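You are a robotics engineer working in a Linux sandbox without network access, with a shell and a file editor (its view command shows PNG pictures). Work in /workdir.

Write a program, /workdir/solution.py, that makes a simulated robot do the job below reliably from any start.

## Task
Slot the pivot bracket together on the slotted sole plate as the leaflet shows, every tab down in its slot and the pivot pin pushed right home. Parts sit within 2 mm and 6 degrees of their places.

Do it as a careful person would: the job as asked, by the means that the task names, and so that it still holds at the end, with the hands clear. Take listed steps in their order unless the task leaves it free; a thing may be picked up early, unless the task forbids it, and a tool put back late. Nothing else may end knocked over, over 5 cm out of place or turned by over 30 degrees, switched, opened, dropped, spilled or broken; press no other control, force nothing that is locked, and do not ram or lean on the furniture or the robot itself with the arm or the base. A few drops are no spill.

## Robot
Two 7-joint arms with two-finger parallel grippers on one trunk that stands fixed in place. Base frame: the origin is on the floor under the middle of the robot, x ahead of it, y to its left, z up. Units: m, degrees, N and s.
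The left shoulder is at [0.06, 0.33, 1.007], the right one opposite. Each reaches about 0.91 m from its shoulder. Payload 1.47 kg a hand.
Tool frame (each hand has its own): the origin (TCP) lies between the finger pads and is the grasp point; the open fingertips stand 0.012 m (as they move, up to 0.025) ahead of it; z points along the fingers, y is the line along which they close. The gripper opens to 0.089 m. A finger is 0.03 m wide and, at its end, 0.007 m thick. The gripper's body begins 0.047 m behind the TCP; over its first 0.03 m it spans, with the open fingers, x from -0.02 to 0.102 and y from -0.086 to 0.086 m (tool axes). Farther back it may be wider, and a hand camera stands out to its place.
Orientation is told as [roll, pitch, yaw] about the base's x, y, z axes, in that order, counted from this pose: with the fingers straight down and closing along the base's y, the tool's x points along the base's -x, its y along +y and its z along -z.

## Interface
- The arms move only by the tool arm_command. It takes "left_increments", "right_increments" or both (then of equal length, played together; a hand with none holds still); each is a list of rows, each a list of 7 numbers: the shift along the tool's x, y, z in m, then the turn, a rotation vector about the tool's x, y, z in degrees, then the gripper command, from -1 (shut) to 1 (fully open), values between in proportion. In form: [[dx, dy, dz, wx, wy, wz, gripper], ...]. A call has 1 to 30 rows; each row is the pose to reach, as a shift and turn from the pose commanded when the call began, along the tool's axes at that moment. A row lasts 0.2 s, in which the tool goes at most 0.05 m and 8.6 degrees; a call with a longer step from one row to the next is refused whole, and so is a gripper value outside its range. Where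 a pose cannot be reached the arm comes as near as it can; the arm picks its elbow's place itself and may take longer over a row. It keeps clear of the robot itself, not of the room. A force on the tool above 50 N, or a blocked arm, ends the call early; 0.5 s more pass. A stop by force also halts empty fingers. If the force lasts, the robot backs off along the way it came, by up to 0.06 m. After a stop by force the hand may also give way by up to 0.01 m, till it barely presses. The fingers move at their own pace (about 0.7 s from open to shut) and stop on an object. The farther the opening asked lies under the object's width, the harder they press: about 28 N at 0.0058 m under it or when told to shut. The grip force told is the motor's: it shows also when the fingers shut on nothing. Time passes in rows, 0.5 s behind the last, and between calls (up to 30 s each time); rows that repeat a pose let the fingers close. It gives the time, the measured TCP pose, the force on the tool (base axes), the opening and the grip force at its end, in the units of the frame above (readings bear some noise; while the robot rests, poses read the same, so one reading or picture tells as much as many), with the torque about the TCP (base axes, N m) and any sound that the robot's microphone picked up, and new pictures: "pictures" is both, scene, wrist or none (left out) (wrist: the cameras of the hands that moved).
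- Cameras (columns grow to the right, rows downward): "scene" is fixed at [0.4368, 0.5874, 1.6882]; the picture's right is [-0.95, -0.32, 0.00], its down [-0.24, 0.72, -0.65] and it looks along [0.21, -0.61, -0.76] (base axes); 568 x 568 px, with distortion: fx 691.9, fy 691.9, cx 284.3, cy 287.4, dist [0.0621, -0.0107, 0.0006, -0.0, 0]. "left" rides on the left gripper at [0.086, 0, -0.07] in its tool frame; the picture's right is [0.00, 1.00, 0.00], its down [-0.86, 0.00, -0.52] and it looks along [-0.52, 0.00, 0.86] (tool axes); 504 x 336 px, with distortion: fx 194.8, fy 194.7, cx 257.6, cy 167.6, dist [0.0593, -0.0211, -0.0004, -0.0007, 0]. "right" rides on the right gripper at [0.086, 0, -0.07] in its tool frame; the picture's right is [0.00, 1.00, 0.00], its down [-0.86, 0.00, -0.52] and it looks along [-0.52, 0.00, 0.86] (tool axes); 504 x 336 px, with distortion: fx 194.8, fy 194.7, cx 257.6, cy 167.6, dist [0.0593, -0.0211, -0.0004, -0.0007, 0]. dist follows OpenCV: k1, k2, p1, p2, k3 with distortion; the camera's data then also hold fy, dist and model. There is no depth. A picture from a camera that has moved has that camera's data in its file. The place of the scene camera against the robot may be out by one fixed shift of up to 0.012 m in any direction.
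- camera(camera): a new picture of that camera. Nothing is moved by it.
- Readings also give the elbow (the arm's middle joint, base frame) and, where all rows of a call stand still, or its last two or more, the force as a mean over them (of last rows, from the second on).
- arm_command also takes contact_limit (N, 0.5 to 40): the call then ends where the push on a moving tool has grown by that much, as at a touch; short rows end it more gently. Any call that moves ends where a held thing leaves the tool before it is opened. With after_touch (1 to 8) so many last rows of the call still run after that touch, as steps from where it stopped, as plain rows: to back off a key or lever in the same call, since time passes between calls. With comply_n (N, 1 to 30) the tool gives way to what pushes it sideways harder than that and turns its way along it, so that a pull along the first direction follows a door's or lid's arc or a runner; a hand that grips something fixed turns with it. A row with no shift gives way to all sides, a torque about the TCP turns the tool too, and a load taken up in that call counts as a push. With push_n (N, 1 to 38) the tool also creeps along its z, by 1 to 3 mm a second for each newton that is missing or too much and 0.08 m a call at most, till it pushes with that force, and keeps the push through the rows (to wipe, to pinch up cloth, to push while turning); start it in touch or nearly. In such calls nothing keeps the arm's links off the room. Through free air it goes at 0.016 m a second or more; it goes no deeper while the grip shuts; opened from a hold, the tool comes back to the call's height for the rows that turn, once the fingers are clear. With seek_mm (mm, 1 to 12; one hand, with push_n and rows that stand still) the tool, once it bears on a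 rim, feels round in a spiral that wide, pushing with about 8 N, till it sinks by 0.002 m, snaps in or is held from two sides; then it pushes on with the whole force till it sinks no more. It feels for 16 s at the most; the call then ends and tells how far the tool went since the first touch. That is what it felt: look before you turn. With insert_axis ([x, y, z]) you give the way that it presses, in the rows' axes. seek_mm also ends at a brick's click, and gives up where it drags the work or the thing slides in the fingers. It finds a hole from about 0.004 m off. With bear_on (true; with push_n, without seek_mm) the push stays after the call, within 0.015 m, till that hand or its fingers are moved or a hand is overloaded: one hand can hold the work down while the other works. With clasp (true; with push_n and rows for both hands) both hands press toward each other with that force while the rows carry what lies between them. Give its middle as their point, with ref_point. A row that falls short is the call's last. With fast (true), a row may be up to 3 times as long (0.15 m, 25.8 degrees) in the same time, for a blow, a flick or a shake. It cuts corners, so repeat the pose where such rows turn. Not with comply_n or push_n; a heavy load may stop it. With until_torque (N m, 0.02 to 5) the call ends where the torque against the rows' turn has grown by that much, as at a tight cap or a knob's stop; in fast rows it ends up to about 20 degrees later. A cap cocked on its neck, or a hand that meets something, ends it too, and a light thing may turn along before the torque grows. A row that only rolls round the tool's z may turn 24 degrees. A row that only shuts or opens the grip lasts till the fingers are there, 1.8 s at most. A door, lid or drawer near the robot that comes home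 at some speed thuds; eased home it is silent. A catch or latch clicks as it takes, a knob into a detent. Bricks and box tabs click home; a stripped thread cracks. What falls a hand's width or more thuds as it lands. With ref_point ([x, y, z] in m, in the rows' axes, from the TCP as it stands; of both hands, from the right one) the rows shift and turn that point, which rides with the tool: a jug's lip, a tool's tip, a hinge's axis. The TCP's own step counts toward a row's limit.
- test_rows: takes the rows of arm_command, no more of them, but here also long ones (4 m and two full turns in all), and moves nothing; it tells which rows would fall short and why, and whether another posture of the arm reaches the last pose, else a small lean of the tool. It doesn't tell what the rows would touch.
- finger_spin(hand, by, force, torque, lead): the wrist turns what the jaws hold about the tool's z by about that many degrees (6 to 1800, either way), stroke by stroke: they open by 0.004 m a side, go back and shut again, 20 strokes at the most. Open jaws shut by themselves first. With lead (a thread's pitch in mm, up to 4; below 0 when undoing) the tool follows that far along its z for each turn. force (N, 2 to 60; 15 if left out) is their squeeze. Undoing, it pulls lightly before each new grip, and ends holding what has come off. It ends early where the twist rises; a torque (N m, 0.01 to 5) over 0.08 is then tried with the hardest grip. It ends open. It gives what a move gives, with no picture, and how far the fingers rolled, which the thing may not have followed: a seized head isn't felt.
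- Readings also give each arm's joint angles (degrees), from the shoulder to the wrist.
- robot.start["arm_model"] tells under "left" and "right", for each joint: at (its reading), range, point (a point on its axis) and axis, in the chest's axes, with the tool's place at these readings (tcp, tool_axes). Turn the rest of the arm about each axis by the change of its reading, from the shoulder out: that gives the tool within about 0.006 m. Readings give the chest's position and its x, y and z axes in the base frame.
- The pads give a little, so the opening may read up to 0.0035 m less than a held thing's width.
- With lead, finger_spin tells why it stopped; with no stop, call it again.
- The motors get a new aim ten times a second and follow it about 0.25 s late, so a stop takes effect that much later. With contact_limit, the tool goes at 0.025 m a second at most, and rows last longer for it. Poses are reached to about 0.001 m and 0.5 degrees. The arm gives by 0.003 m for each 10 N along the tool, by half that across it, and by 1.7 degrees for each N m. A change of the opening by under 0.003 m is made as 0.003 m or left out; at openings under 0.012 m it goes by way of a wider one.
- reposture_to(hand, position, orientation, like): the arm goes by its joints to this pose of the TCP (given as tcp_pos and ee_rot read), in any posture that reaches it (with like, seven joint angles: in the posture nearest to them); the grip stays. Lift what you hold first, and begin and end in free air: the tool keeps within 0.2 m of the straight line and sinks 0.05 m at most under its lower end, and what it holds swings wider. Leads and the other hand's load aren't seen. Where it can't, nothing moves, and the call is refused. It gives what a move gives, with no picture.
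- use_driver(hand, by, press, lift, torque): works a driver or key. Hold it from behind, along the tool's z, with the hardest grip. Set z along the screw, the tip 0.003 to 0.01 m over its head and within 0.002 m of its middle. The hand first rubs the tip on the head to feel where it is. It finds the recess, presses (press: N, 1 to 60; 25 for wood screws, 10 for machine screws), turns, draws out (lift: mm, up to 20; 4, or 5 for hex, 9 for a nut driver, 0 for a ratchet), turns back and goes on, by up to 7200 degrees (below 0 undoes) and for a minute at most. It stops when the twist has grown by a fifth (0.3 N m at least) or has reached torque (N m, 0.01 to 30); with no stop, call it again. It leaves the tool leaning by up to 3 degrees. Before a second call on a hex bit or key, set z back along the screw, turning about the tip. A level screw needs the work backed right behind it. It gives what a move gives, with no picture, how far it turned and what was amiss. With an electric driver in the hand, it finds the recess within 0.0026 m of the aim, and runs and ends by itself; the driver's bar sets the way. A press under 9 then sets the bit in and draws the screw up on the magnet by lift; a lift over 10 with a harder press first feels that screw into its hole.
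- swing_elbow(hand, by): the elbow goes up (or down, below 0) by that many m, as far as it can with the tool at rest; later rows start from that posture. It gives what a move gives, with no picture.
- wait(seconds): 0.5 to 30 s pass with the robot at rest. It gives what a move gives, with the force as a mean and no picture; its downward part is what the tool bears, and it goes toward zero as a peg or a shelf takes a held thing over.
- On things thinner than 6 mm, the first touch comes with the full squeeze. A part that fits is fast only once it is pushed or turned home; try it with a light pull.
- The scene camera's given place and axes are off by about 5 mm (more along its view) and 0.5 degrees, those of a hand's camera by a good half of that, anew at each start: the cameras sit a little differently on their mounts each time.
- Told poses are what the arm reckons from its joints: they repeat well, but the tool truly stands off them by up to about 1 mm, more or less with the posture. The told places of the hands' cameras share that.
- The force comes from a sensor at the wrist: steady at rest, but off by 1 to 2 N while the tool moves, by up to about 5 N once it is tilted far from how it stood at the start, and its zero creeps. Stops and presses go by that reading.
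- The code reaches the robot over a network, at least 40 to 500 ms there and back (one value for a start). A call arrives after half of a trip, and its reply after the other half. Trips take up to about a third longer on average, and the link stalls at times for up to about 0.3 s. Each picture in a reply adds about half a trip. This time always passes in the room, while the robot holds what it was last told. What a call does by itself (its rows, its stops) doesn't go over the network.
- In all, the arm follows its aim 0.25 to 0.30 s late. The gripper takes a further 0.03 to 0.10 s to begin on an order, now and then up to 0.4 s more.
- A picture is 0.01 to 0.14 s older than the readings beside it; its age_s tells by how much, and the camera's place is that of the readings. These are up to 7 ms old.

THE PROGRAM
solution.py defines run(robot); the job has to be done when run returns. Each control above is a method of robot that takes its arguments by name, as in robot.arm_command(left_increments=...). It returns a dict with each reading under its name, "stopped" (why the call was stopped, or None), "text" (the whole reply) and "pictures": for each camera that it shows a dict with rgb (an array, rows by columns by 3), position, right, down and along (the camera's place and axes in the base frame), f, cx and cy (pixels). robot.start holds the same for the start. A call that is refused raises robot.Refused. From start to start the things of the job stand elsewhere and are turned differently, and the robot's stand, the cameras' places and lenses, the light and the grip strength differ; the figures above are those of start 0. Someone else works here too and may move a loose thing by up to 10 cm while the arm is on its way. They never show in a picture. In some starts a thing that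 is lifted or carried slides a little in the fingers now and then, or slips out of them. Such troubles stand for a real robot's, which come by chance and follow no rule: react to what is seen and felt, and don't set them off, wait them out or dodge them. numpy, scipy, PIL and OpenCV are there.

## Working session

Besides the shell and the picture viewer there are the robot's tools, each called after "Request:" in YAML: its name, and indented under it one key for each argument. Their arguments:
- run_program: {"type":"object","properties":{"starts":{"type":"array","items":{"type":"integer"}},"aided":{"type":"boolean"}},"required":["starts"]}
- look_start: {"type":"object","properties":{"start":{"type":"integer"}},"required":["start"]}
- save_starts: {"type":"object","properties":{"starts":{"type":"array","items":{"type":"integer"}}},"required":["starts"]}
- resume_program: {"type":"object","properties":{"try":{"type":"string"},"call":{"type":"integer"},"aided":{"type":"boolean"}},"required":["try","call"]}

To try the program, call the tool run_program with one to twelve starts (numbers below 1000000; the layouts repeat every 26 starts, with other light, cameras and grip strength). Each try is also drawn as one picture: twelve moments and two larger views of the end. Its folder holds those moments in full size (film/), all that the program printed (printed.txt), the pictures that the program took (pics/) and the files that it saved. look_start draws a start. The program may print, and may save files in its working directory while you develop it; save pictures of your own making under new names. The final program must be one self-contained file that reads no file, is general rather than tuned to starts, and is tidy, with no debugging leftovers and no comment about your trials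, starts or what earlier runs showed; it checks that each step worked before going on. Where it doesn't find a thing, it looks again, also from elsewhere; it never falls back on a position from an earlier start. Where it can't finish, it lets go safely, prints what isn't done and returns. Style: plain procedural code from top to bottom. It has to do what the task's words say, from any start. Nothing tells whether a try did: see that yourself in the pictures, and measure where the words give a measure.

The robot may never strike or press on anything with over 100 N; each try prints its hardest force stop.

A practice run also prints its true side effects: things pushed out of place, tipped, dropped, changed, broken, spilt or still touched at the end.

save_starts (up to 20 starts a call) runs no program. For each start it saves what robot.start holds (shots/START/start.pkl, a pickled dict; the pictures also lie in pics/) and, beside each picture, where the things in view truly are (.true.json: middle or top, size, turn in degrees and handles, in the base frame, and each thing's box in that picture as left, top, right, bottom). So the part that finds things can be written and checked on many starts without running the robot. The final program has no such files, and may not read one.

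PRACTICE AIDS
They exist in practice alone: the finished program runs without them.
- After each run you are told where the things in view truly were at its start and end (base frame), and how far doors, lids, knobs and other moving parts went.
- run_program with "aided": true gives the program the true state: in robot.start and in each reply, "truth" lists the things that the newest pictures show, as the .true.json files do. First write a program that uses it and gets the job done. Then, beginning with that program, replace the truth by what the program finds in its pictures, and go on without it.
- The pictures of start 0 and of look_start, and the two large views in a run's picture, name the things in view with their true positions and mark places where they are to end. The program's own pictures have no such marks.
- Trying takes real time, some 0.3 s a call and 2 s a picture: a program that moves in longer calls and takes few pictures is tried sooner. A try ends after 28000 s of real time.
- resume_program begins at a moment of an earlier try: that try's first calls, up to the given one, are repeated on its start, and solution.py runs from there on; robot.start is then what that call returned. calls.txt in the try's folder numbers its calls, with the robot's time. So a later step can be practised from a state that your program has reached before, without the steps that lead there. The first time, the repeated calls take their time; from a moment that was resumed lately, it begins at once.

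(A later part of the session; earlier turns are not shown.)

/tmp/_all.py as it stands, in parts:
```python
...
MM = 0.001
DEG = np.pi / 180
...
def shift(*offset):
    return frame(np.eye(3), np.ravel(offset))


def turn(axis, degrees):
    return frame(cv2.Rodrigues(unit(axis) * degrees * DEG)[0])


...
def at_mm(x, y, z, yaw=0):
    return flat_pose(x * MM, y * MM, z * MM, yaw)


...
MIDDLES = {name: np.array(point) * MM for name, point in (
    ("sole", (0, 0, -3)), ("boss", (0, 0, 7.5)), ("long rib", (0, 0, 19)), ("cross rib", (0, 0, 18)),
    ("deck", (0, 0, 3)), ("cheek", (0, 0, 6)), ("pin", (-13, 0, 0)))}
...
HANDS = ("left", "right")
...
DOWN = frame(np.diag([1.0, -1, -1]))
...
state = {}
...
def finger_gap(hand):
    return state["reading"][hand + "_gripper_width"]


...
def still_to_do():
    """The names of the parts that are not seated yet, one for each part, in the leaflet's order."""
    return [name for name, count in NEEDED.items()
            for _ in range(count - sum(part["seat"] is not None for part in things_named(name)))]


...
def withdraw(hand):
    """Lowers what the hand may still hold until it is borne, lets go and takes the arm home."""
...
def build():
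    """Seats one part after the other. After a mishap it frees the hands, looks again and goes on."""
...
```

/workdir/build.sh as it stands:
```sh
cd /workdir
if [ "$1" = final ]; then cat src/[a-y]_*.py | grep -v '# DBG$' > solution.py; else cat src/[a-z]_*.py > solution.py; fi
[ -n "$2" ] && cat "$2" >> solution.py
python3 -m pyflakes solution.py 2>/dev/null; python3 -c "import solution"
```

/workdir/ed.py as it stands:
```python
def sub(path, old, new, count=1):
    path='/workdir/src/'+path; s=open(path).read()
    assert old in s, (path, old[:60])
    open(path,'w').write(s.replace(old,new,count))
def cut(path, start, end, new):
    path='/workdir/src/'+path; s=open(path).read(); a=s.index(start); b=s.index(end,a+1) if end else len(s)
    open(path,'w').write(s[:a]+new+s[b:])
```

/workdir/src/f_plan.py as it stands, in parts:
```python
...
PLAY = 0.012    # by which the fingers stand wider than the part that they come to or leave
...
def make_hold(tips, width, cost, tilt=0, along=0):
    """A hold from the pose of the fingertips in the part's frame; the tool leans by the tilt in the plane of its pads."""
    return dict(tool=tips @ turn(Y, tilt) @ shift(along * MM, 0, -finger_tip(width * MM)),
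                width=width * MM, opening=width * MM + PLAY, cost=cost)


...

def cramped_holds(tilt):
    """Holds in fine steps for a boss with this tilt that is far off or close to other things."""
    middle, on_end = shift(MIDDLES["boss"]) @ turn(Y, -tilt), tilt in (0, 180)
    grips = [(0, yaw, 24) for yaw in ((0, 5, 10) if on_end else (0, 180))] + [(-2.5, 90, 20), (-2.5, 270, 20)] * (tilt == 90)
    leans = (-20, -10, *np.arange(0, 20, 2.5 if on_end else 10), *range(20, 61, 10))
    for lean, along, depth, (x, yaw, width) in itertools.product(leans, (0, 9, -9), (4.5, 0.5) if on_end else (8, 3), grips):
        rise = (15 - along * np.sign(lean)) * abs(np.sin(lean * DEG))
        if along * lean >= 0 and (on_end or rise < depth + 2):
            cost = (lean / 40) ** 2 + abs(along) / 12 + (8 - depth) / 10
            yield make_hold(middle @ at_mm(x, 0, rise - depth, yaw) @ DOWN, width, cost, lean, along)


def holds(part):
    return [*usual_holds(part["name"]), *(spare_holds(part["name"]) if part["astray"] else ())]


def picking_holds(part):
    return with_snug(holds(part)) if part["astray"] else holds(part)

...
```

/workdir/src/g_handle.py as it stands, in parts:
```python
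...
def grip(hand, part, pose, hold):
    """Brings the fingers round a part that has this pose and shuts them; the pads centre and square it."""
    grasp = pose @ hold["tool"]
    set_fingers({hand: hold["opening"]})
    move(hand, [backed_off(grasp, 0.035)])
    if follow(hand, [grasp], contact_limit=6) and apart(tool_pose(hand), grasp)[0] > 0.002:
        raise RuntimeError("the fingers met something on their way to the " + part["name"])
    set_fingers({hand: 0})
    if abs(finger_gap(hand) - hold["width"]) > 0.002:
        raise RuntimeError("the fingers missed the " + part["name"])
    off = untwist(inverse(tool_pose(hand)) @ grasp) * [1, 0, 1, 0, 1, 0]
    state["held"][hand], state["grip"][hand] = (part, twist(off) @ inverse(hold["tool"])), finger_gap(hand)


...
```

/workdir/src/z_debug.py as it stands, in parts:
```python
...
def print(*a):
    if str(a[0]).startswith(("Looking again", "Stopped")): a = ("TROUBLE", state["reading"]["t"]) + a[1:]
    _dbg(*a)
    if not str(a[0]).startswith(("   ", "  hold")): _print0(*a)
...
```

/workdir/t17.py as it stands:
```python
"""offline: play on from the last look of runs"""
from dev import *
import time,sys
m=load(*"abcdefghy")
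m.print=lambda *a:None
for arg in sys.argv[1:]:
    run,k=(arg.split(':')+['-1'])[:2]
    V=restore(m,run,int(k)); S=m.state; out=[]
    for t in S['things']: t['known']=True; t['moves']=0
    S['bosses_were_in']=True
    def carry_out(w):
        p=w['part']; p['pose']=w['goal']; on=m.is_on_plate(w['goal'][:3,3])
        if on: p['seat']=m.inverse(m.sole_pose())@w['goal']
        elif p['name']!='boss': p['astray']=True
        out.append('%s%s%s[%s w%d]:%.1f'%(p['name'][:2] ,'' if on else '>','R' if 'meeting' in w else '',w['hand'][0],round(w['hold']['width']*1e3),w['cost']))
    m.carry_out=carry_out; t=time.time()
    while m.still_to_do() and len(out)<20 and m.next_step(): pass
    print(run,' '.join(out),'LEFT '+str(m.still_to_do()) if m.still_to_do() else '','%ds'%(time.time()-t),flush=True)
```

View /workdir/v/a.png

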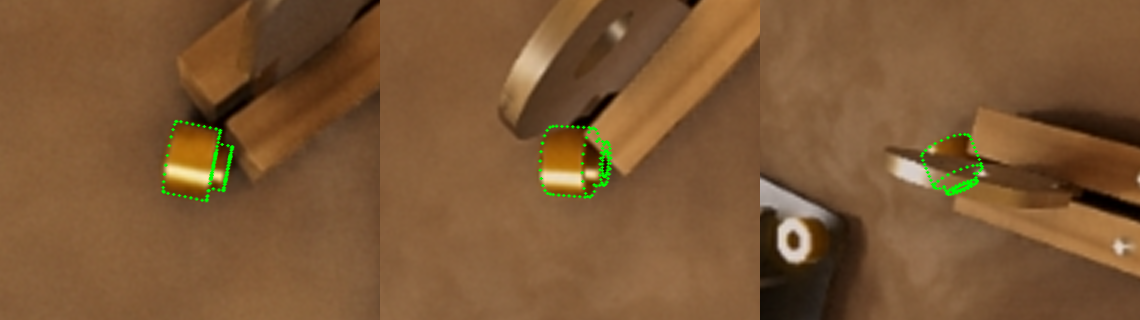

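```bash
cd /workdir && cat > q.py <<'EOF'
from ed import *
sub('f_plan.py','''                width=width * MM, opening=width * MM + PLAY, cost=cost)''','''                width=width * MM, least=(width - 2) * MM, opening=width * MM + PLAY, cost=cost)''')
cut('f_plan.py','def cramped_holds(tilt):','def holds(part)','''def cramped_holds(tilt):
    """Holds in fine steps for a boss with this tilt that is far off or close to other things.

    One that has fallen can also be taken cornerwise; the pads then turn it, and end closer together.
    """
    middle, on_end = shift(MIDDLES["boss"]) @ turn(Y, -tilt), tilt in (0, 180)
    grips = [(0, yaw, 24) for yaw in ((0, 5, 10) if on_end else (0, 180))] + [(-2.5, 90, 20), (-2.5, 270, 20)] * (tilt == 90)
    grips += [(0, yaw, 28) for yaw in range(0, 360, 30) if yaw % 90 and not on_end]
    leans = (-20, -10, *np.arange(0, 20, 2.5 if on_end else 10), *range(20, 61, 10))
    for lean, along, depth, (x, yaw, width) in itertools.product(leans, (0, 9, -9), (4.5, 0.5) if on_end else (8, 3), grips):
        rise = (15 - along * np.sign(lean)) * abs(np.sin(lean * DEG))
        if along * lean >= 0 and (on_end or rise < depth + 2):
            cost = (lean / 40) ** 2 + abs(along) / 12 + (8 - depth) / 10
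            hold = make_hold(middle @ at_mm(x, 0, rise - depth, yaw) @ DOWN, width, cost, lean, along)
            yield dict(hold, least=0.014, cost=cost + 3) if width == 28 else hold


''')
sub('g_handle.py','''    if abs(finger_gap(hand) - hold["width"]) > 0.002:''','''    if not hold["least"] <= finger_gap(hand) <= hold["width"] + 0.002:''')
EOF
python3 q.py; sh build.sh; timeout 500 python3 t17.py 051_start219; cat > cont.py <<'EOF'
def run2():
    state["bosses_were_in"] = True
    for t in state["things"]: t["known"] = True
    build()
    for hand in HANDS: withdraw(hand)
    print("left", still_to_do())
EOF
n=$(grep -c "look #" runs/051_start219/log.txt); python3 mkres.py 051_start219 $((n-1)) cont.py | tail -2
```

```text
051_start219 bo>[r w28]:5.1 bo>[r w24]:0.4 bo>[r w24]:5.7 bo[r w24]:0.8 ch[r w5]:3.0 pi[r w24]:1.8  32s
1111 1930.8 s camera
```

Request:
resume_program:
  try: "051_start219"
  call: 1111
  aided: true

```text
start 219: the program ran to its end; ended at 2679 s after 452 calls; force stops 0; side effects: none; picture: runs/052_start219/film.png
truly, at the start (base frame, m): slotted sole plate middle [0.728, -0.058, 0.743], turned -73.0 degrees; long rib middle [0.71, 0.195, 0.771], turned -90.0 degrees; sloped cross rib middle [0.61, 0.195, 0.769], turned -90.0 degrees; round-topped cheek plate middle [0.765, -0.247, 0.799], turned -90.0 degrees; long rib middle [0.76, 0.195, 0.771], turned -90.0 degrees; sloped cross rib middle [0.66, 0.195, 0.769], turned -90.0 degrees; round-topped cheek plate middle [0.765, -0.333, 0.799], turned -90.0 degrees; narrow deck plate middle [0.67, -0.29, 0.765], turned -90.0 degrees; threaded weld boss middle [0.725, 0.305, 0.75], turned -107.0 degrees; threaded weld boss middle [0.554, -0.093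, 0.75], turned -62.0 degrees; threaded weld boss middle [0.564, -0.205, 0.75], turned 36.0 degrees; threaded weld boss middle [0.596, -0.411, 0.75], turned 116.0 degrees; pivot pin middle [0.584, -0.29, 0.764], turned 0.0 degrees; blue stop pin middle [0.587, 0.404, 0.768], turned -90.0 degrees; blue stop pin middle [0.643, 0.404, 0.768], turned -90.0 degrees
truly, at the end (base frame, m): slotted sole plate middle [0.652, -0.028, 0.743], turned -94.0 degrees; long rib middle [0.629, -0.027, 0.766], turned -94.0 degrees; sloped cross rib middle [0.648, -0.088, 0.763], turned -4.0 degrees; round-topped cheek plate middle [0.651, -0.047, 0.795], turned 176.0 degrees; long rib middle [0.674, -0.03, 0.766], turned -94.0 degrees; sloped cross rib middle [0.656, 0.031, 0.763], turned -4.0 degrees; round-topped cheek plate middle [0.653, -0.008, 0.795], turned -4.0 degrees; narrow deck plate middle [0.652, -0.028, 0.789], turned -94.0 degrees; threaded weld boss middle [0.605, 0.067, 0.751], turned 88.0 degrees; threaded weld boss middle [0.709, 0.06, 0.751], turned 102.0 degrees; threaded weld boss middle [0.698, -0.124, 0.751], turned 102.0 degrees; threaded weld boss middle [0.594, -0.117, 0.751], turned -19.0 degrees; pivot pin middle [0.652, -0.028, 0.821], turned -3.0 degrees; blue stop pin middle [0.587, 0.404, 0.768], turned -90.0 degrees; blue stop pin middle [0.587, 0.46, 0.768], turned -90.0 degrees; blue stop pin middle [0.643, 0.404, 0.768], turned -90.0 degrees
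  boss seen [(0.54, 481), (0.49, 481), (0.79, 526), (0.47, 700)] [ 0.721 -0.182  0.752] 90 0.79 513
  boss seen [(0.41, 474), (0.5, 472), (0.77, 468), (0.42, 681)] [ 0.718 -0.19   0.752] 91 0.8 469
TROUBLE 2107.2 the fingers missed the boss
  boss seen [(0.41, 495), (0.49, 496), (0.78, 548), (0.42, 713)] [ 0.733 -0.183  0.751] 90 0.78 550
  boss seen [(0.43, 480), (0.5, 477), (0.79, 467), (0.42, 682)] [ 0.717 -0.19   0.752] 90 0.79 467
TROUBLE 2286.7 a part slipped out of the fingers
  boss seen [(0.49, 501), (0.79, 486), (0.53, 538), (0.44, 705)] [ 0.703 -0.185  0.747] 39 0.82 486
left []
```

```bash
cd /workdir && sh build.sh && grep "== boss\|TROUBLE\|part fit boss" runs/052_start219/log.txt | cut -c1-130; grep -B3 "TROUBLE 2107.2\|TROUBLE 2286.7" runs/052_start219/log.txt | cut -c1-170
```

```text
   == boss right [ 0.756 -0.205  0.752] lean 8 w 0.028 cost 5.1 to [ 0.716 -0.191  0.752]
   part fit boss 0.79 53 [-0.25  0.28 -0.25 -0.   -0.   -0.83]
   == boss right [ 0.721 -0.182  0.752] lean 20 w 0.024 cost 0.8 to [ 0.716 -0.191  0.752]
   part fit boss 0.79 96 [ 0.18  0.15 -0.24  0.   -0.   -0.41]
   == boss right [ 0.718 -0.19   0.752] lean 35 w 0.024 cost 5.5 to [ 0.69  -0.188  0.745]
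   part fit boss 0.77 74 [-0.25 -0.1  -0.31 -0.    0.   -3.15]
TROUBLE 2107.2 the fingers missed the boss
   == boss right [ 0.733 -0.183  0.752] lean 18 w 0.024 cost 1.9 to [ 0.716 -0.192  0.752]
   part fit boss 0.71 103 [-0.28  0.36 -0.29  0.    0.    1.6 ]
   == boss right [ 0.717 -0.19   0.752] lean 35 w 0.024 cost 5.7 to [ 0.69  -0.188  0.745]
   part fit boss 0.78 74 [-1.11  0.1  -0.62  0.   -0.   -0.8 ]
TROUBLE 2286.7 a part slipped out of the fingers
   == boss right [ 0.703 -0.186  0.749] lean 15 w 0.024 cost 1.7 to [ 0.65  -0.188  0.745]
   part fit boss 0.73 84 [-0.36  0.16 -0.38 -0.   -0.    0.41]
   == boss right [ 0.65  -0.188  0.745] lean 5 w 0.024 cost 0.7 to [ 0.594 -0.116  0.746]
   part fit boss 0.84 80 [ 0.64  1.61 -0.    0.    0.    0.  ]
      2103.5 r n1 [ 0.699 -0.177  0.81 ] e[-0.1 -0.8  0.4] a0.2 F[-1.0, 0.1, -1.2] T[-0.04, -0.21, 0.05] w35.5 q7 -82 el-0.26 s0.501 q6 34 pred 28 -0.24  
      2105.6 r n2 [ 0.699 -0.177  0.775] e[ 0.   0.6 -0.4] a0.3 F[-0.7, 0.4, -1.6] T[-0.08, -0.22, 0.02] w35.5 q7 -78 el-0.25 s0.503 q6 32 pred 25 -0.24 {'contact_limit':
      2107.2 r n2 [ 0.699 -0.176  0.774] e[-0.1 -0.3 -0.2] a0.3 F[-0.9, 0.0, -1.3] T[-0.03, -0.22, 0.06] w0.0 q7 -78 el-0.25 s0.504 q6 33 pred 25 -0.24  
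TROUBLE 2107.2 the fingers missed the boss
--
   carry heights [-7, 39] goal -6 via [ 0.703 -0.193]
      2283.7 r n3 [ 0.698 -0.178  0.784] e[ 0.1 -0.3 -0.3] a0.0 F[-1.1, -0.2, -1.8] T[0.0, -0.25, 0.06] w23.3 q7 -81 el-0.26 s0.492 q6 29 pred 21 -0.25  
      LOST 2286.7 stopped in row 12 (right hand): the held thing left the tool; the commanded pose is now the measured one None [('boss', array([ 0.701, -0.187,  0.761]))
TROUBLE 2286.7 a part slipped out of the fingers
```

```bash
cd /workdir && ls && cat build.sh && wc -l src/* && grep -n "def standing_way" -A60 src/f_plan.py src/g_handle.py src/h_plate.py src/y_main.py | head -120
```

```text
build.sh
cont.py
dev.py
drop.py
e1.py
e2.py
e3.py
e4.py
e5.py
ed.py
endpic.py
mkres.py
pics
q.py
q2.py
res.py
runs
s0.py
s1.py
shots
snip.py
solution.py
src
src_v24
src_v35
src_v37
src_v41
src_v48
src_v49
start0
t1.py
t10.py
t11.py
t12.py
t13.py
t14.py
t15.py
t16.py
t17.py
t2.py
t3.py
t4.py
t5.py
t6.py
t7.py
t8.py
t9.py
v
xlib.py
cd /workdir
if [ "$1" = final ]; then cat src/[a-y]_*.py | grep -v '# DBG$' > solution.py; else cat src/[a-z]_*.py > solution.py; fi
[ -n "$2" ] && cat "$2" >> solution.py
python3 -m pyflakes solution.py 2>/dev/null; python3 -c "import solution"
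    90 src/a_geom.py
   148 src/b_shapes.py
   321 src/c_see.py
   436 src/d_move.py
   219 src/e_find.py
   158 src/e_search.py
   277 src/f_plan.py
   281 src/g_handle.py
   114 src/h_plate.py
   158 src/y_main.py
    56 src/z_debug.py
  2258 total
src/f_plan.py:258:def standing_way(boss):
src/f_plan.py-259-    """The next step in standing a fallen boss up, or None.
src/f_plan.py-260-
src/f_plan.py-261-    One that is upside down is first tipped until it topples; one that cannot be tipped where it is, is first moved.
src/f_plan.py-262-    """
src/f_plan.py-263-    pose, tilt, spots = boss["pose"], round(tilt_of(boss["pose"])), free_spots(boss, count=30)
src/f_plan.py-264-    new_tilts = [112] if tilt > 135 else [0] + [90] * (tilt != 90)
src/f_plan.py-265-    for new_tilt in new_tilts:
src/f_plan.py-266-        way = tipping_way(boss, new_tilt, spots[:4]) or tipping_way(boss, new_tilt, spots[4::4])
src/f_plan.py-267-        if way:
src/f_plan.py-268-            return way
src/f_plan.py-269-    choices = [hold for hold in with_snug(cramped_holds(tilt)) if any(best_pick(hand, boss, hold)[0] < np.inf for hand in HANDS)]
src/f_plan.py-270-    for spot, yaw in itertools.product(spots if choices else (), (180, 150, 210, 120, 240)):
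src/f_plan.py-271-        goal = boss["pose"] = resting_boss(spot, yaw, tilt)
src/f_plan.py-272-        onward = tipping_way(boss, new_tilts[0], spots[:4])
src/f_plan.py-273-        boss["pose"] = pose
src/f_plan.py-274-        way = onward and onward["cost"] < 7 and ways_to(boss, [goal], choices)[0]
src/f_plan.py-275-        if way:
src/f_plan.py-276-            return way
src/f_plan.py-277-    return None
```

```bash
cd /workdir && sh build.sh final && cat src/a_geom.py src/b_shapes.py
```

```text
"""Slots the pivot bracket together on its sole plate.

Order of the leaflet: sole plate, four bosses, two long ribs, two cross ribs,
deck, two cheeks, pivot pin. The parts are found by fitting their outlines to
the pictures of the hand cameras, and are felt into their slots.
Lengths are in m unless a name or comment says mm; poses are 4 x 4 matrices.
"""
import heapq
import itertools

import cv2
import numpy as np
from scipy.ndimage import distance_transform_edt
from scipy.optimize import least_squares, linear_sum_assignment
from scipy.spatial import ConvexHull, cKDTree
from scipy.spatial.transform import Rotation

MM = 0.001
DEG = np.pi / 180
X, Y, Z = np.eye(3)


# ---------------------------------------------------------------- poses

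def unit(v):
    v = np.asarray(v, float)
    return v / np.maximum(np.linalg.norm(v, axis=-1, keepdims=True), 1e-12)


def frame(axes, origin=(0, 0, 0)):
    pose = np.eye(4)
    pose[:3, :3], pose[:3, 3] = axes, origin
    return pose


def shift(*offset):
    return frame(np.eye(3), np.ravel(offset))


def turn(axis, degrees):
    return frame(cv2.Rodrigues(unit(axis) * degrees * DEG)[0])


def twist(six):
    """The pose for a shift (first three) and a rotation vector (last three)."""
    return frame(cv2.Rodrigues(np.array(six[3:], float))[0], six[:3])


def untwist(pose):
    return np.r_[pose[:3, 3], Rotation.from_matrix(pose[:3, :3]).as_rotvec()]


def inverse(pose):
    return frame(pose[:3, :3].T, -pose[:3, :3].T @ pose[:3, 3])


def carry(pose, points):
    return np.asarray(points, float) @ pose[:3, :3].T + pose[:3, 3]


def apart(a, b):
    """Distance (m) and angle (degrees) between two poses."""
    six = untwist(inverse(a) @ b)
    return np.linalg.norm(six[:3]), np.linalg.norm(six[3:]) / DEG


def heading(pose):
    return np.arctan2(pose[1, 0], pose[0, 0]) / DEG


def tilt_of(pose):
    return np.arccos(np.clip(pose[2, 2], -1, 1)) / DEG


def flat_pose(x, y, z, yaw):
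    return shift(x, y, z) @ turn(Z, yaw)


def levelled(pose, height):
    return flat_pose(*pose[:2, 3], height, heading(pose))


def between(a, b, share):
    six = untwist(inverse(a) @ b)
    return a @ twist(six * share)


def raised(pose, height):
    return shift(0, 0, height) @ pose


# ---------------------------------------------------------------- shapes of the kit
# A solid is an outline (mm) drawn out along a third axis; a shape is a list of solids.

LYING = np.eye(3)
STANDING = np.array([X, Z, -Y]).T
END_ON = np.array([Y, Z, X]).T
CELL = 0.25


def arc(x, y, radius, start=0, end=360):
    steps = max(3, int(abs(end - start) / 15))
    angles = np.linspace(start, end, steps + 1)[:steps + (end - start != 360)] * DEG
    return list(zip(x + radius * np.cos(angles), y + radius * np.sin(angles)))


def oblong(x, y, length, width, corner=0):
    a, b = length / 2 - corner, width / 2 - corner
    corners = [(x + a, y + b), (x - a, y + b), (x - a, y - b), (x + a, y - b)]
    if not corner:
        return corners
    return [p for k, c in enumerate(corners) for p in arc(*c, corner, 90 * k, 90 * k + 90)]


def mirrored(half):
    return half + [(-u, v) for u, v in half[::-1]]


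def solid(loops, low, high, axes=LYING, round_=None, faces=(0, 1)):
    """Samples a solid's edges and draws its section, for fitting, sight lines and clearances."""
    loops = [np.array(loop, float) for loop in loops]
    points, tangents = [], []
    for loop in loops:
        steps = np.roll(loop, -1, 0) - loop
        ways = unit(steps)
        for start, step, way, before in zip(loop, steps, ways, np.roll(ways, 1, 0)):
            length = np.linalg.norm(step)
            sharp = way @ before < 0.8
            if sharp and high - low > 3:
                for share in (0.3, 0.5, 0.7):
                    points.append([*start, low + share * (high - low)])
                    tangents.append(Z)
            if sharp and length < 3:
                continue
            count = max(1, round(length / (2.5 if length < 40 else 4)))
            for share, face in itertools.product((np.arange(count) + 0.5) / count, faces):
                points.append([*(start + share * step), (low, high)[face]])
                tangents.append([*way, 0])
    corner = loops[0].min(0) - 1
    size = np.ceil((loops[0].max(0) + 1 - corner) / CELL).astype(int)
    section = np.zeros(size[::-1], np.uint8)
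    for k, loop in enumerate(loops):
        cv2.fillPoly(section, [np.round((loop - corner) / CELL * 16).astype(np.int32)], int(k == 0), shift=4)
    return dict(place=frame(axes), corner=corner, section=cv2.erode(section, np.ones((3, 3), np.uint8)) > 0,
                distance=cv2.distanceTransform(1 - section, cv2.DIST_L2, 5) * CELL,
                low=np.r_[loops[0].min(0), low], high=np.r_[loops[0].max(0), high], round=round_,
                points=np.array(points) @ axes.T * MM, tangents=np.array(tangents) @ axes.T)


def cylinder(radius, low, high, axes=LYING, bore=0, faces=(0, 1)):
    loops = [arc(0, 0, radius)] + ([arc(0, 0, bore)] if bore else [])
    return solid(loops, low, high, axes, radius, faces)


def block(x, y, z):
    """A box from its three ranges (mm)."""
    return solid([oblong(np.mean(x), np.mean(y), x[1] - x[0], y[1] - y[0])], *z, faces=(1,))


def moved(shape, pose):
    return [dict(body, place=pose @ body["place"], points=carry(pose, body["points"]),
                 tangents=body["tangents"] @ pose[:3, :3].T) for body in shape]


def at_mm(x, y, z, yaw=0):
    return flat_pose(x * MM, y * MM, z * MM, yaw)


FOUR = [(1, 1), (-1, 1), (-1, -1), (1, -1)]
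CHEEK_SLOTS = [oblong(20 * s, 0, 5.5, 30.5) for s in (1, -1)]
SHAPES = {
    "sole": [solid([oblong(0, 0, 220, 140, 6)] + CHEEK_SLOTS
                   + [arc(92 * a, 52 * b, 7.8) for a, b in FOUR]
                   + [oblong(36 * a, 22 * b, 20.5, 5.5) for a, b in FOUR]
                   + [oblong(60 * a, 44 * b, 5.5, 16.5) for a, b in FOUR], -6, 0, faces=(1,))],
    "boss": [cylinder(12, 0, 15, bore=4.5), cylinder(7.5, -5, 0, bore=4.5, faces=(0,))],
    "long rib": [solid([mirrored([(26, 0), (26, -3.5), (27.5, -5), (44.5, -5), (46, -3.5), (46, 0), (80, 0),
                                  (80, 40), (64.3, 40), (62.8, 38.5), (62.8, 19.7), (57.2, 19.7),
                                  (57.2, 38.5), (55.7, 40), (48, 40), (48, 43.5), (46.5, 45), (33.5, 45),
                                  (32, 43.5), (32, 40)])], -2.5, 2.5, STANDING)],
    "cross rib": [solid([mirrored([(17.7, 0), (19.2, 1.5), (19.2, 20.3), (24.8, 20.3), (24.8, 1.5), (26.3, 0),
                                   (36, 0), (36, -3.5), (37.5, -5), (50.5, -5), (52, -3.5), (52, 0), (58, 0),
                                   (58, 10), (32, 40)])], -2.5, 2.5, STANDING)],
    "deck": [solid([oblong(0, 0, 150, 60, 4)] + CHEEK_SLOTS
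                   + [oblong(40 * a, 22 * b, 16.5, 5.5) for a, b in FOUR], 0, 6)],
    "cheek": [solid([[(-26, 0), (-15, 0), (-15, -48.5), (-13.5, -50), (13.5, -50), (15, -48.5), (15, 0), (26, 0)]
                     + arc(0, 30, 26, 0, 180), arc(0, 30, 8.4)], -2.5, 2.5, STANDING)],
    "pin": [cylinder(8, -65, 0, END_ON, faces=(0,)), cylinder(12, 0, 23.5, END_ON)],
    "rib rack": [block((-65, 65), y, (0, 20)) for y in ((-95, -78), (-72, -28), (-22, 22), (28, 72), (78, 95))],
    "cheek rack": [block((-75, 75), y, (0, 28)) for y in ((-22, -3), (3, 22))],
    "deck stand": [block((-60, 60), (-17, 17), (-22, 0))],
    "pin cradle": [block(x, y, (-24, 2)) for x in ((-62, -54), (-12, -4)) for y in ((-13, -9), (9, 13))]
    + [block((-66, -2), (-13, 13), (-24, -14))],
}
PIN_PLAN = [solid([[(-66, -8), (0, -8), (0, -12), (24, -12), (24, 12), (0, 12), (0, 8), (-66, 8)]], -1, 0, faces=(1,))]

# Height of each thing's origin over the bench as it is laid out, and what belongs with it there.
STANDS = {"sole": 0.006, "boss": 0.005, "deck": 0.022, "pin": 0.024, "rib rack": 0, "cheek rack": 0}
WITH_IT = {"rib rack": [("cross rib", at_mm(0, -75, 11)), ("cross rib", at_mm(0, -25, 11)),
                        ("long rib", at_mm(0, 25, 11)), ("long rib", at_mm(0, 75, 11))],
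           "cheek rack": [("cheek", at_mm(-43, 0, 56)), ("cheek", at_mm(43, 0, 56))],
           "deck": [("deck stand", at_mm(0, 0, 0))], "pin": [("pin cradle", at_mm(0, 0, 0))]}

# Where the parts go, in the frame of the sole plate's top face, in the leaflet's order.
SEATS = {"boss": [at_mm(92 * a, 52 * b, 0) for a, b in FOUR],
         "long rib": [at_mm(0, 22, 0), at_mm(0, -22, 0)],
         "cross rib": [at_mm(60, 0, 0, 90), at_mm(-60, 0, 0, 90)],
         "deck": [at_mm(0, 0, 40)],
         "cheek": [at_mm(20, 0, 46, 90), at_mm(-20, 0, 46, 90)],
         "pin": [at_mm(22.5, 0, 76), at_mm(-22.5, 0, 76, 180)]}
NEEDED = {"boss": 4, "long rib": 2, "cross rib": 2, "deck": 1, "cheek": 2, "pin": 1}
# Each part's centre of mass in its own frame.
MIDDLES = {name: np.array(point) * MM for name, point in (
    ("sole", (0, 0, -3)), ("boss", (0, 0, 7.5)), ("long rib", (0, 0, 19)), ("cross rib", (0, 0, 18)),
    ("deck", (0, 0, 3)), ("cheek", (0, 0, 6)), ("pin", (-13, 0, 0)))}
# A boss comes to rest upright, on the edges of spigot and flange, on its side or upside down.
BOSS_TILTS = np.array([0, 42, 90, 180])


def outline(name):
    return np.vstack([body["points"] for body in SHAPES[name]])


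def twins(name, pose):
    """The poses in which the part is just the same."""
    return [pose @ turn(Z, yaw) for yaw in range(0, 360, {"boss": 15, "pin": 360}.get(name, 180))]


def resting(name, spot, attitude):
    """The pose of a part that is turned like the attitude and rests on this spot."""
    pose = frame(attitude[:3, :3]) @ shift(-MIDDLES[name])
    return shift(spot - carry(pose, outline(name))[:, 2].min() * Z) @ pose


def resting_boss(spot, yaw, tilt):
    """The pose of a boss that rests on this spot with its top tilted toward the yaw."""
    return resting("boss", spot, turn(Z, yaw) @ turn(Y, tilt))
```

```bash
cd /workdir && cat src/f_plan.py
```

```text
# ---------------------------------------------------------------- choosing a hold

PLAY = 0.012    # by which the fingers stand wider than the part that they come to or leave
# How far each part is lifted out of its rack, and how far short of its seat it is brought before it is felt in.
LIFTS = {"boss": 0.016, "long rib": 0.026, "cross rib": 0.026, "deck": 0.018, "cheek": 0.038, "pin": 0.026}
STANDOFFS = {"boss": 0.018, "long rib": 0.02, "cross rib": 0.055, "deck": 0.02, "cheek": 0.065, "pin": 0.074}


def make_hold(tips, width, cost, tilt=0, along=0):
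    """A hold from the pose of the fingertips in the part's frame; the tool leans by the tilt in the plane of its pads."""
    return dict(tool=tips @ turn(Y, tilt) @ shift(along * MM, 0, -finger_tip(width * MM)),
                width=width * MM, least=(width - 2) * MM, opening=width * MM + PLAY, cost=cost)


def with_snug(holds):
    """Each of these holds, and the same with the fingers opened less wide, for where other things are close."""
    return [variant for hold in holds
            for variant in (hold, dict(hold, opening=hold["width"] + 0.007, cost=hold["cost"] + 0.8))]


def usual_holds(name):
    most = {"boss": 50, "long rib": 30, "cross rib": 10, "deck": 15, "cheek": 35, "pin": 15}[name]
    for tilt in range(0, most + 1, 5):
        sin, tan = np.sin(tilt * DEG), np.tan(tilt * DEG)
        x, z, along, width = {"boss": (0, 2.5 + (15 - tilt / 5) * sin, tilt / 5, 24),
                              "long rib": (12 * tan, 14 + 15 * sin, 0, 5),
                              "cross rib": (10 * tan, 19 + 15 * sin, 0, 5),
                              "deck": (0, -12 - 5 * sin, 0, 60),
                              "cheek": (14 * tan, 14 + 15 * sin, 0, 5),
                              "pin": (18.5, -14, 0, 24)}[name]
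        yield make_hold(at_mm(x, 0, z, 180 * (name == "pin")) @ DOWN, width, (tilt / 25) ** 2, tilt, along)


def spare_holds(name):
    """Holds for a part that lies astray: off its middle, less deep, from another side, or by the edges of one that lies flat."""
    face_on = turn(X, 90)
    for tilt in (0, 15, -15, 30, -30):
        corner, cost = -15 * np.sign(tilt), (tilt / 20) ** 2
        if name in ("long rib", "cross rib"):
            for x, over in itertools.product((0, 42, -42), (0, 180)) if abs(tilt) < 30 else ():
                tips = at_mm(x, 0, 20) @ turn(X, over) @ at_mm(0, 0, 15 * abs(np.sin(tilt * DEG)) - 6) @ DOWN
                yield make_hold(tips, 5, cost + 0.5 + abs(x) / 40 + over / 180, tilt)
        if name == "cheek":
            for z, side in itertools.product((16, -28), (75, -75)):
                yield make_hold(at_mm(0, 0, z) @ turn(Y, side + tilt) @ DOWN, 5, 1.5)
        if name == "deck":
            for x, z in itertools.product((0, 30, -30), (-4, 0.8)):
                yield make_hold(at_mm(x, 0, z) @ DOWN, 60, cost + 1 + abs(x) / 20 + z / 5, tilt, -corner)
        if name == "pin":
            for yaw, (x, depth, width) in itertools.product((180, 0), ((18.5, 9, 24), (-20, 7, 16), (-38, 6, 16), (-56, 5, 16))):
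                tips = at_mm(x, 0, 15 * abs(np.sin(tilt * DEG)) - depth, yaw) @ DOWN
                yield make_hold(tips, width, cost + 1.5 - yaw / 180 + max(0, -x) / 40, tilt)
        edges = {"long rib": [(0, 20, 0, 40), (39, 20, 0, 50), (-39, 20, 0, 50)], "cross rib": [(0, 20, 0, 40)],
                 "cheek": [(0, 12, 90, 52), (0, -18, 90, 30)]}.get(name, ())
        for (x, z, yaw, width), flip, depth in itertools.product(edges, (0, 180), (7, 1.7)):
            tips = at_mm(x, depth, z) @ face_on @ turn(Z, yaw + flip) @ DOWN
            yield make_hold(tips, width, cost + 1 + abs(x) / 7 + (z < 0) / 2 - depth / 7, tilt, -corner)


def cramped_holds(tilt):
    """Holds in fine steps for a boss with this tilt that is far off or close to other things.

    One that has fallen can also be taken cornerwise; the pads then turn it, and end closer together.
    """
    middle, on_end = shift(MIDDLES["boss"]) @ turn(Y, -tilt), tilt in (0, 180)
    grips = [(0, yaw, 24) for yaw in ((0, 5, 10) if on_end else (0, 180))] + [(-2.5, 90, 20), (-2.5, 270, 20)] * (tilt == 90)
    grips += [(0, yaw, 28) for yaw in range(0, 360, 30) if yaw % 90 and not on_end]
    leans = (-20, -10, *np.arange(0, 20, 2.5 if on_end else 10), *range(20, 61, 10))
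    for lean, along, depth, (x, yaw, width) in itertools.product(leans, (0, 9, -9), (4.5, 0.5) if on_end else (8, 3), grips):
        rise = (15 - along * np.sign(lean)) * abs(np.sin(lean * DEG))
        if along * lean >= 0 and (on_end or rise < depth + 2):
            cost = (lean / 40) ** 2 + abs(along) / 12 + (8 - depth) / 10
            hold = make_hold(middle @ at_mm(x, 0, rise - depth, yaw) @ DOWN, width, cost, lean, along)
            yield dict(hold, least=0.014, cost=cost + 3) if width == 28 else hold


def holds(part):
    return [*usual_holds(part["name"]), *(spare_holds(part["name"]) if part["astray"] else ())]


def picking_holds(part):
    return with_snug(holds(part)) if part["astray"] else holds(part)


def before_seat(name, goal, distance):
    """The part's pose so far short of its goal: the pin goes in along its axis, all else from above."""
    return goal @ shift(distance * (X if name == "pin" else Z))


def room_cost(tool, opening, things):
    """How tight it is for the hand to come to this pose; infinite where it would touch something."""
    points = carry(tool, hand_points(opening))
    room = fence_room(points)
    for back in (0, 0.015, 0.03, 0.05):
        room = min(room, clearance(points + back * way_up(tool), things, 0.008))
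        if room < 0.0012:
            return np.inf
    return 2 * max(0, 1 - room / 0.006) ** 2


def cheapest(hand, poses, hold, way_out, things, since=None):
    """Of these poses of a part, the one in which the hand holds it most easily: (cost, pose).

    since: the tool pose from which the hand comes, without its wrist flipping over.
    """
    tools = [pose @ hold["tool"] for pose in poses]
    costs = [arm_cost(hand, [tool, way_out(pose) @ hold["tool"]]) if tilt_of(tool) > 118 else np.inf
             for pose, tool in zip(poses, tools)]
    best = (np.inf, 0)
    for k in np.argsort(costs):
        if costs[k] < best[0] and (since is None or tilt_of(since) > 160
                                   or all(wrist_and_elbow(hand, tool)[0] > 6 for tool in swing(hand, since, tools[k], 0))):
            cost = costs[k] + room_cost(tools[k], hold["opening"], things)
            if cost < best[0] and clearance(carry(tools[k], hand_points(hold["width"])), things, 0.002) > 0.0008:
                best = (cost, k)
    return best[0], poses[best[1]]


def best_pick(hand, part, hold, poses=None, since=None):
    """(cost, pose of the part) for taking it with this hold; a hold that has failed more than once costs more."""
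    cost, pose = cheapest(hand, poses or twins(part["name"], part["pose"]), hold,
                          lambda pose: raised(pose, LIFTS[part["name"]]), others_than(part), since)
    failures = sum(tried == hand and np.less(apart(tool, hold["tool"]), (0.01, 12)).all() for tried, tool in part["tries"])
    return cost + 2 * max(0, failures - 1), pose


def best_goal(hand, part, hold, goals, since=None):
    name = part["name"]
    return cheapest(hand, [twin for goal in goals for twin in twins(name, goal)], hold,
                    lambda pose: before_seat(name, pose, STANDOFFS[name]), others_than(part), since)


def ways_to(part, goals, choices=None):
    """For each goal, the easiest way to bring the part there with one hand, or None."""
    best = [None] * len(goals)
    for hold, hand in itertools.product(sorted(choices or picking_holds(part), key=lambda hold: hold["cost"]), HANDS):
        bounds = np.array([way["cost"] if way else np.inf for way in best])
        if (hold["cost"] < bounds).any():
            cost, pose = best_pick(hand, part, hold)
            cost += hold["cost"]
            for n in np.flatnonzero(cost < bounds):
                last, goal = best_goal(hand, part, hold, [goals[n]], pose @ hold["tool"])
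                if cost + last < bounds[n]:
                    best[n] = dict(cost=cost + last, part=part, hand=hand, hold=hold, pose=pose, goal=goal)
    return [way and dict(way, cost=way["cost"] + 3 * apart(way["pose"], way["goal"])[0]) for way in best]


def easiest(ways):
    return min(filter(None, ways), key=lambda way: way["cost"], default=None)


def shared_ways(parts, goals):
    """Ways (or None) that share the goals out, so that no part is left with too hard a one."""
    ways = [ways_to(part, goals) for part in parts]
    costs = np.reshape([[way["cost"] ** 2 if way else 1e4 for way in row] for row in ways], (len(parts), len(goals)))
    return [ways[row][col] for row, col in zip(*linear_sum_assignment(costs))]


def hands_apart(give, take):
    """Whether one hand can come to its hold on a part, and the other then leave its own, without touching."""
    giver, taker = (carry(hold["tool"], hand_points(hold["opening"])) for hold in (give, take))
    ways = [-take["tool"][:3, 2], give["tool"][:3, 2]]
    tree = cKDTree(giver)
    return all(tree.query(taker[::2] + back * way, distance_upper_bound=0.008)[0].min() > 0.008
               for way in ways for back in (0, 0.015, 0.03, 0.05))


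def meeting_poses(giver, part, give, take):
    """(cost, pose of the part) for the places at which the hands can meet over the bench, leaning toward each other."""
    a, b = give["tool"][:3, 2], take["tool"][:3, 2]
    across, down = unit(a - b) * (1 if giver == "right" else -1), unit(a + b)
    attitude = frame(np.array([Y, -Z, -X]).T @ np.array([across, down, np.cross(across, down)]))
    for aside, yaw, out, height in itertools.product((0, 0.1), (0, 25, -25), (0, 20), (0.08, 0.11, 0.14, 0.17)):
        pose = (shift(0.62, sole_pose()[1, 3] + aside, state["bench"] + height) @ turn(Z, yaw) @ turn(Y, -out)
                @ attitude @ shift(-MIDDLES[part["name"]]))
        yield 5 * height + sum(arm_cost(hand, [pose @ hold["tool"], pose @ hold["tool"] @ shift(0, 0, -0.08)])
                               for hand, hold in ((giver, give), (other_hand(giver), take))), pose


def is_open(name, goal):
    """Whether no loose part lies where one of this kind is to go."""
    strays = [(SHAPES[part["name"]], part["pose"]) for part in state["things"]
              if part["astray"] and part["known"] and part["seat"] is None and part["name"] != name]
    return all(distances(carry(before_seat(name, goal, back), outline(name)), strays, 0.004).min() > 0.003
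               for back in np.arange(0, STANDOFFS[name] + 0.02, 0.01))


def relay_way(part, goals):
    """The easiest way to lift a part with one hand and to hand it to the other, which seats it; or None."""
    name, things, best = part["name"], others_than(part), None
    picks = {hand: [(hold, *best_pick(hand, part, hold)) for hold in picking_holds(part)] for hand in HANDS}
    puts = {hand: [(hold, *best_goal(hand, part, hold, goals)) for hold in holds(part)] for hand in HANDS}
    pairs = [(give["cost"] + first + take["cost"] + last, hand, give, pose, take, goal) for hand in HANDS
             for give, first, pose in picks[hand] for take, last, goal in puts[other_hand(hand)] if first + last < np.inf]
    for cost, hand, give, pose, take, goal in sorted(pairs, key=lambda pair: pair[0]):
        for twin in twins(name, np.eye(4)) if not best or cost + 0.4 < best["cost"] else ():
            turned = dict(take, tool=twin @ take["tool"])
            if not -0.75 < give["tool"][:3, 2] @ turned["tool"][:3, 2] < 0.6 or not hands_apart(give, turned):
                continue
            for more, meeting in sorted(meeting_poses(hand, part, give, turned), key=lambda entry: entry[0]):
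                if cost + more < (best["cost"] if best else np.inf) and all(
                        clearance(carry(meeting @ hold["tool"], hand_points(hold["opening"])), things) > 0.025
                        for hold in (give, turned)):
                    best = dict(cost=cost + more, part=part, hand=hand, hold=give, pose=pose, meeting=meeting,
                                second=turned, goal=goal @ twin)
    return best


def free_spots(part, allowed=lambda spot: True, count=4):
    """The nearest spots on the bench with room to set the part down and to take it again."""
    others, room = others_than(part), 0.035
    spots = [np.array([x, y, state["bench"]]) for x in np.arange(0.55, 0.76 if part["name"] == "boss" else 0.8, 0.02)
             for y in sole_pose()[1, 3] + np.arange(-0.26, 0.27, 0.02)]
    spots.sort(key=lambda spot: np.linalg.norm(spot - part["pose"][:3, 3]) + 0.5 * spot[0])
    return list(itertools.islice((spot for spot in spots if allowed(spot) and spot[1] > state["side_fence"] + 0.16
                                  and distances(spot + np.outer([0.005, 0.02], Z), others, room).min() >= room), count))


def free_places(part, attitude):
    """The roomiest poses in which a part can be left on the bench when it is tilted like the attitude."""
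    name, others = part["name"], others_than(part)
    places = [resting(name, spot, turn(Z, yaw) @ attitude) for spot in free_spots(part, count=60) for yaw in range(0, 360, 30)]
    points = [carry(place, outline(name)[::4]) for place in places]
    rooms = np.array([min(distances(placed, others, 0.035).min(), placed[:, 0].min() - 0.49, fence_room(placed) + 0.01)
                      for placed in points])
    return [places[k] for k in np.argsort(-rooms, kind="stable")[:18] if rooms[k] > 0.009]


def fetching_way(boss, allowed=lambda spot: True):
    """The easiest way to bring an upright boss to a free spot on the bench, or None."""
    goals = [resting_boss(spot, 0, 0) for spot in free_spots(boss, allowed)]
    return easiest(ways_to(boss, goals)) or easiest(ways_to(boss, goals, with_snug(cramped_holds(0))))


def tipping_way(boss, new_tilt, spots, yaws=range(0, 360, 15)):
    """The easiest way to take a fallen boss and to set it on one of the spots with a new tilt, or None."""
    tilt, best = tilt_of(boss["pose"]), None
    poses = twins("boss", boss["pose"]) if tilt > 179 else [boss["pose"]]
    goals = [resting_boss(spot, yaw, new_tilt) for spot in spots for yaw in yaws]
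    heights = np.array([carry(resting_boss(np.zeros(3), 0, either), MIDDLES["boss"])[2] for either in (tilt, new_tilt)])
    for lean, flip, hand in itertools.product(sorted(range(-55, 56, 5), key=abs), (0, 180), HANDS):
        leans = np.array([lean, lean - tilt + new_tilt])
        depth = min(0.007, *((heights - 0.0018 - 0.015 * np.abs(np.sin(leans * DEG))) / np.cos(leans * DEG)))
        cost = np.square(leans / 40).sum()
        if not goals or np.abs(leans).max() > 55 or depth < -0.003 or best and cost > best["cost"]:
            continue
        hold = make_hold(shift(MIDDLES["boss"]) @ turn(Y, lean - tilt) @ turn(Z, flip) @ DOWN @ shift(0, 0, depth), 24, cost)
        first, pose = best_pick(hand, boss, hold, poses)
        if first < np.inf:
            last, goal = best_pick(hand, boss, hold, goals, pose @ hold["tool"])
            if cost + first + last < (best["cost"] if best else np.inf):
                best = dict(cost=cost + first + last, part=boss, hand=hand, hold=hold, pose=pose, goal=goal)
    return best


def standing_way(boss):
    """The next step in standing a fallen boss up, or None.

    One that is upside down is first tipped until it topples; one that cannot be tipped where it is, is first moved.
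    """
    pose, tilt, spots = boss["pose"], round(tilt_of(boss["pose"])), free_spots(boss, count=30)
    new_tilts = [112] if tilt > 135 else [0] + [90] * (tilt != 90)
    for new_tilt in new_tilts:
        way = tipping_way(boss, new_tilt, spots[:4]) or tipping_way(boss, new_tilt, spots[4::4])
        if way:
            return way
    choices = [hold for hold in with_snug(cramped_holds(tilt)) if any(best_pick(hand, boss, hold)[0] < np.inf for hand in HANDS)]
    for spot, yaw in itertools.product(spots if choices else (), (180, 150, 210, 120, 240)):
        goal = boss["pose"] = resting_boss(spot, yaw, tilt)
        onward = tipping_way(boss, new_tilts[0], spots[:4])
        boss["pose"] = pose
        way = onward and onward["cost"] < 7 and ways_to(boss, [goal], choices)[0]
        if way:
            return way
    return None
```

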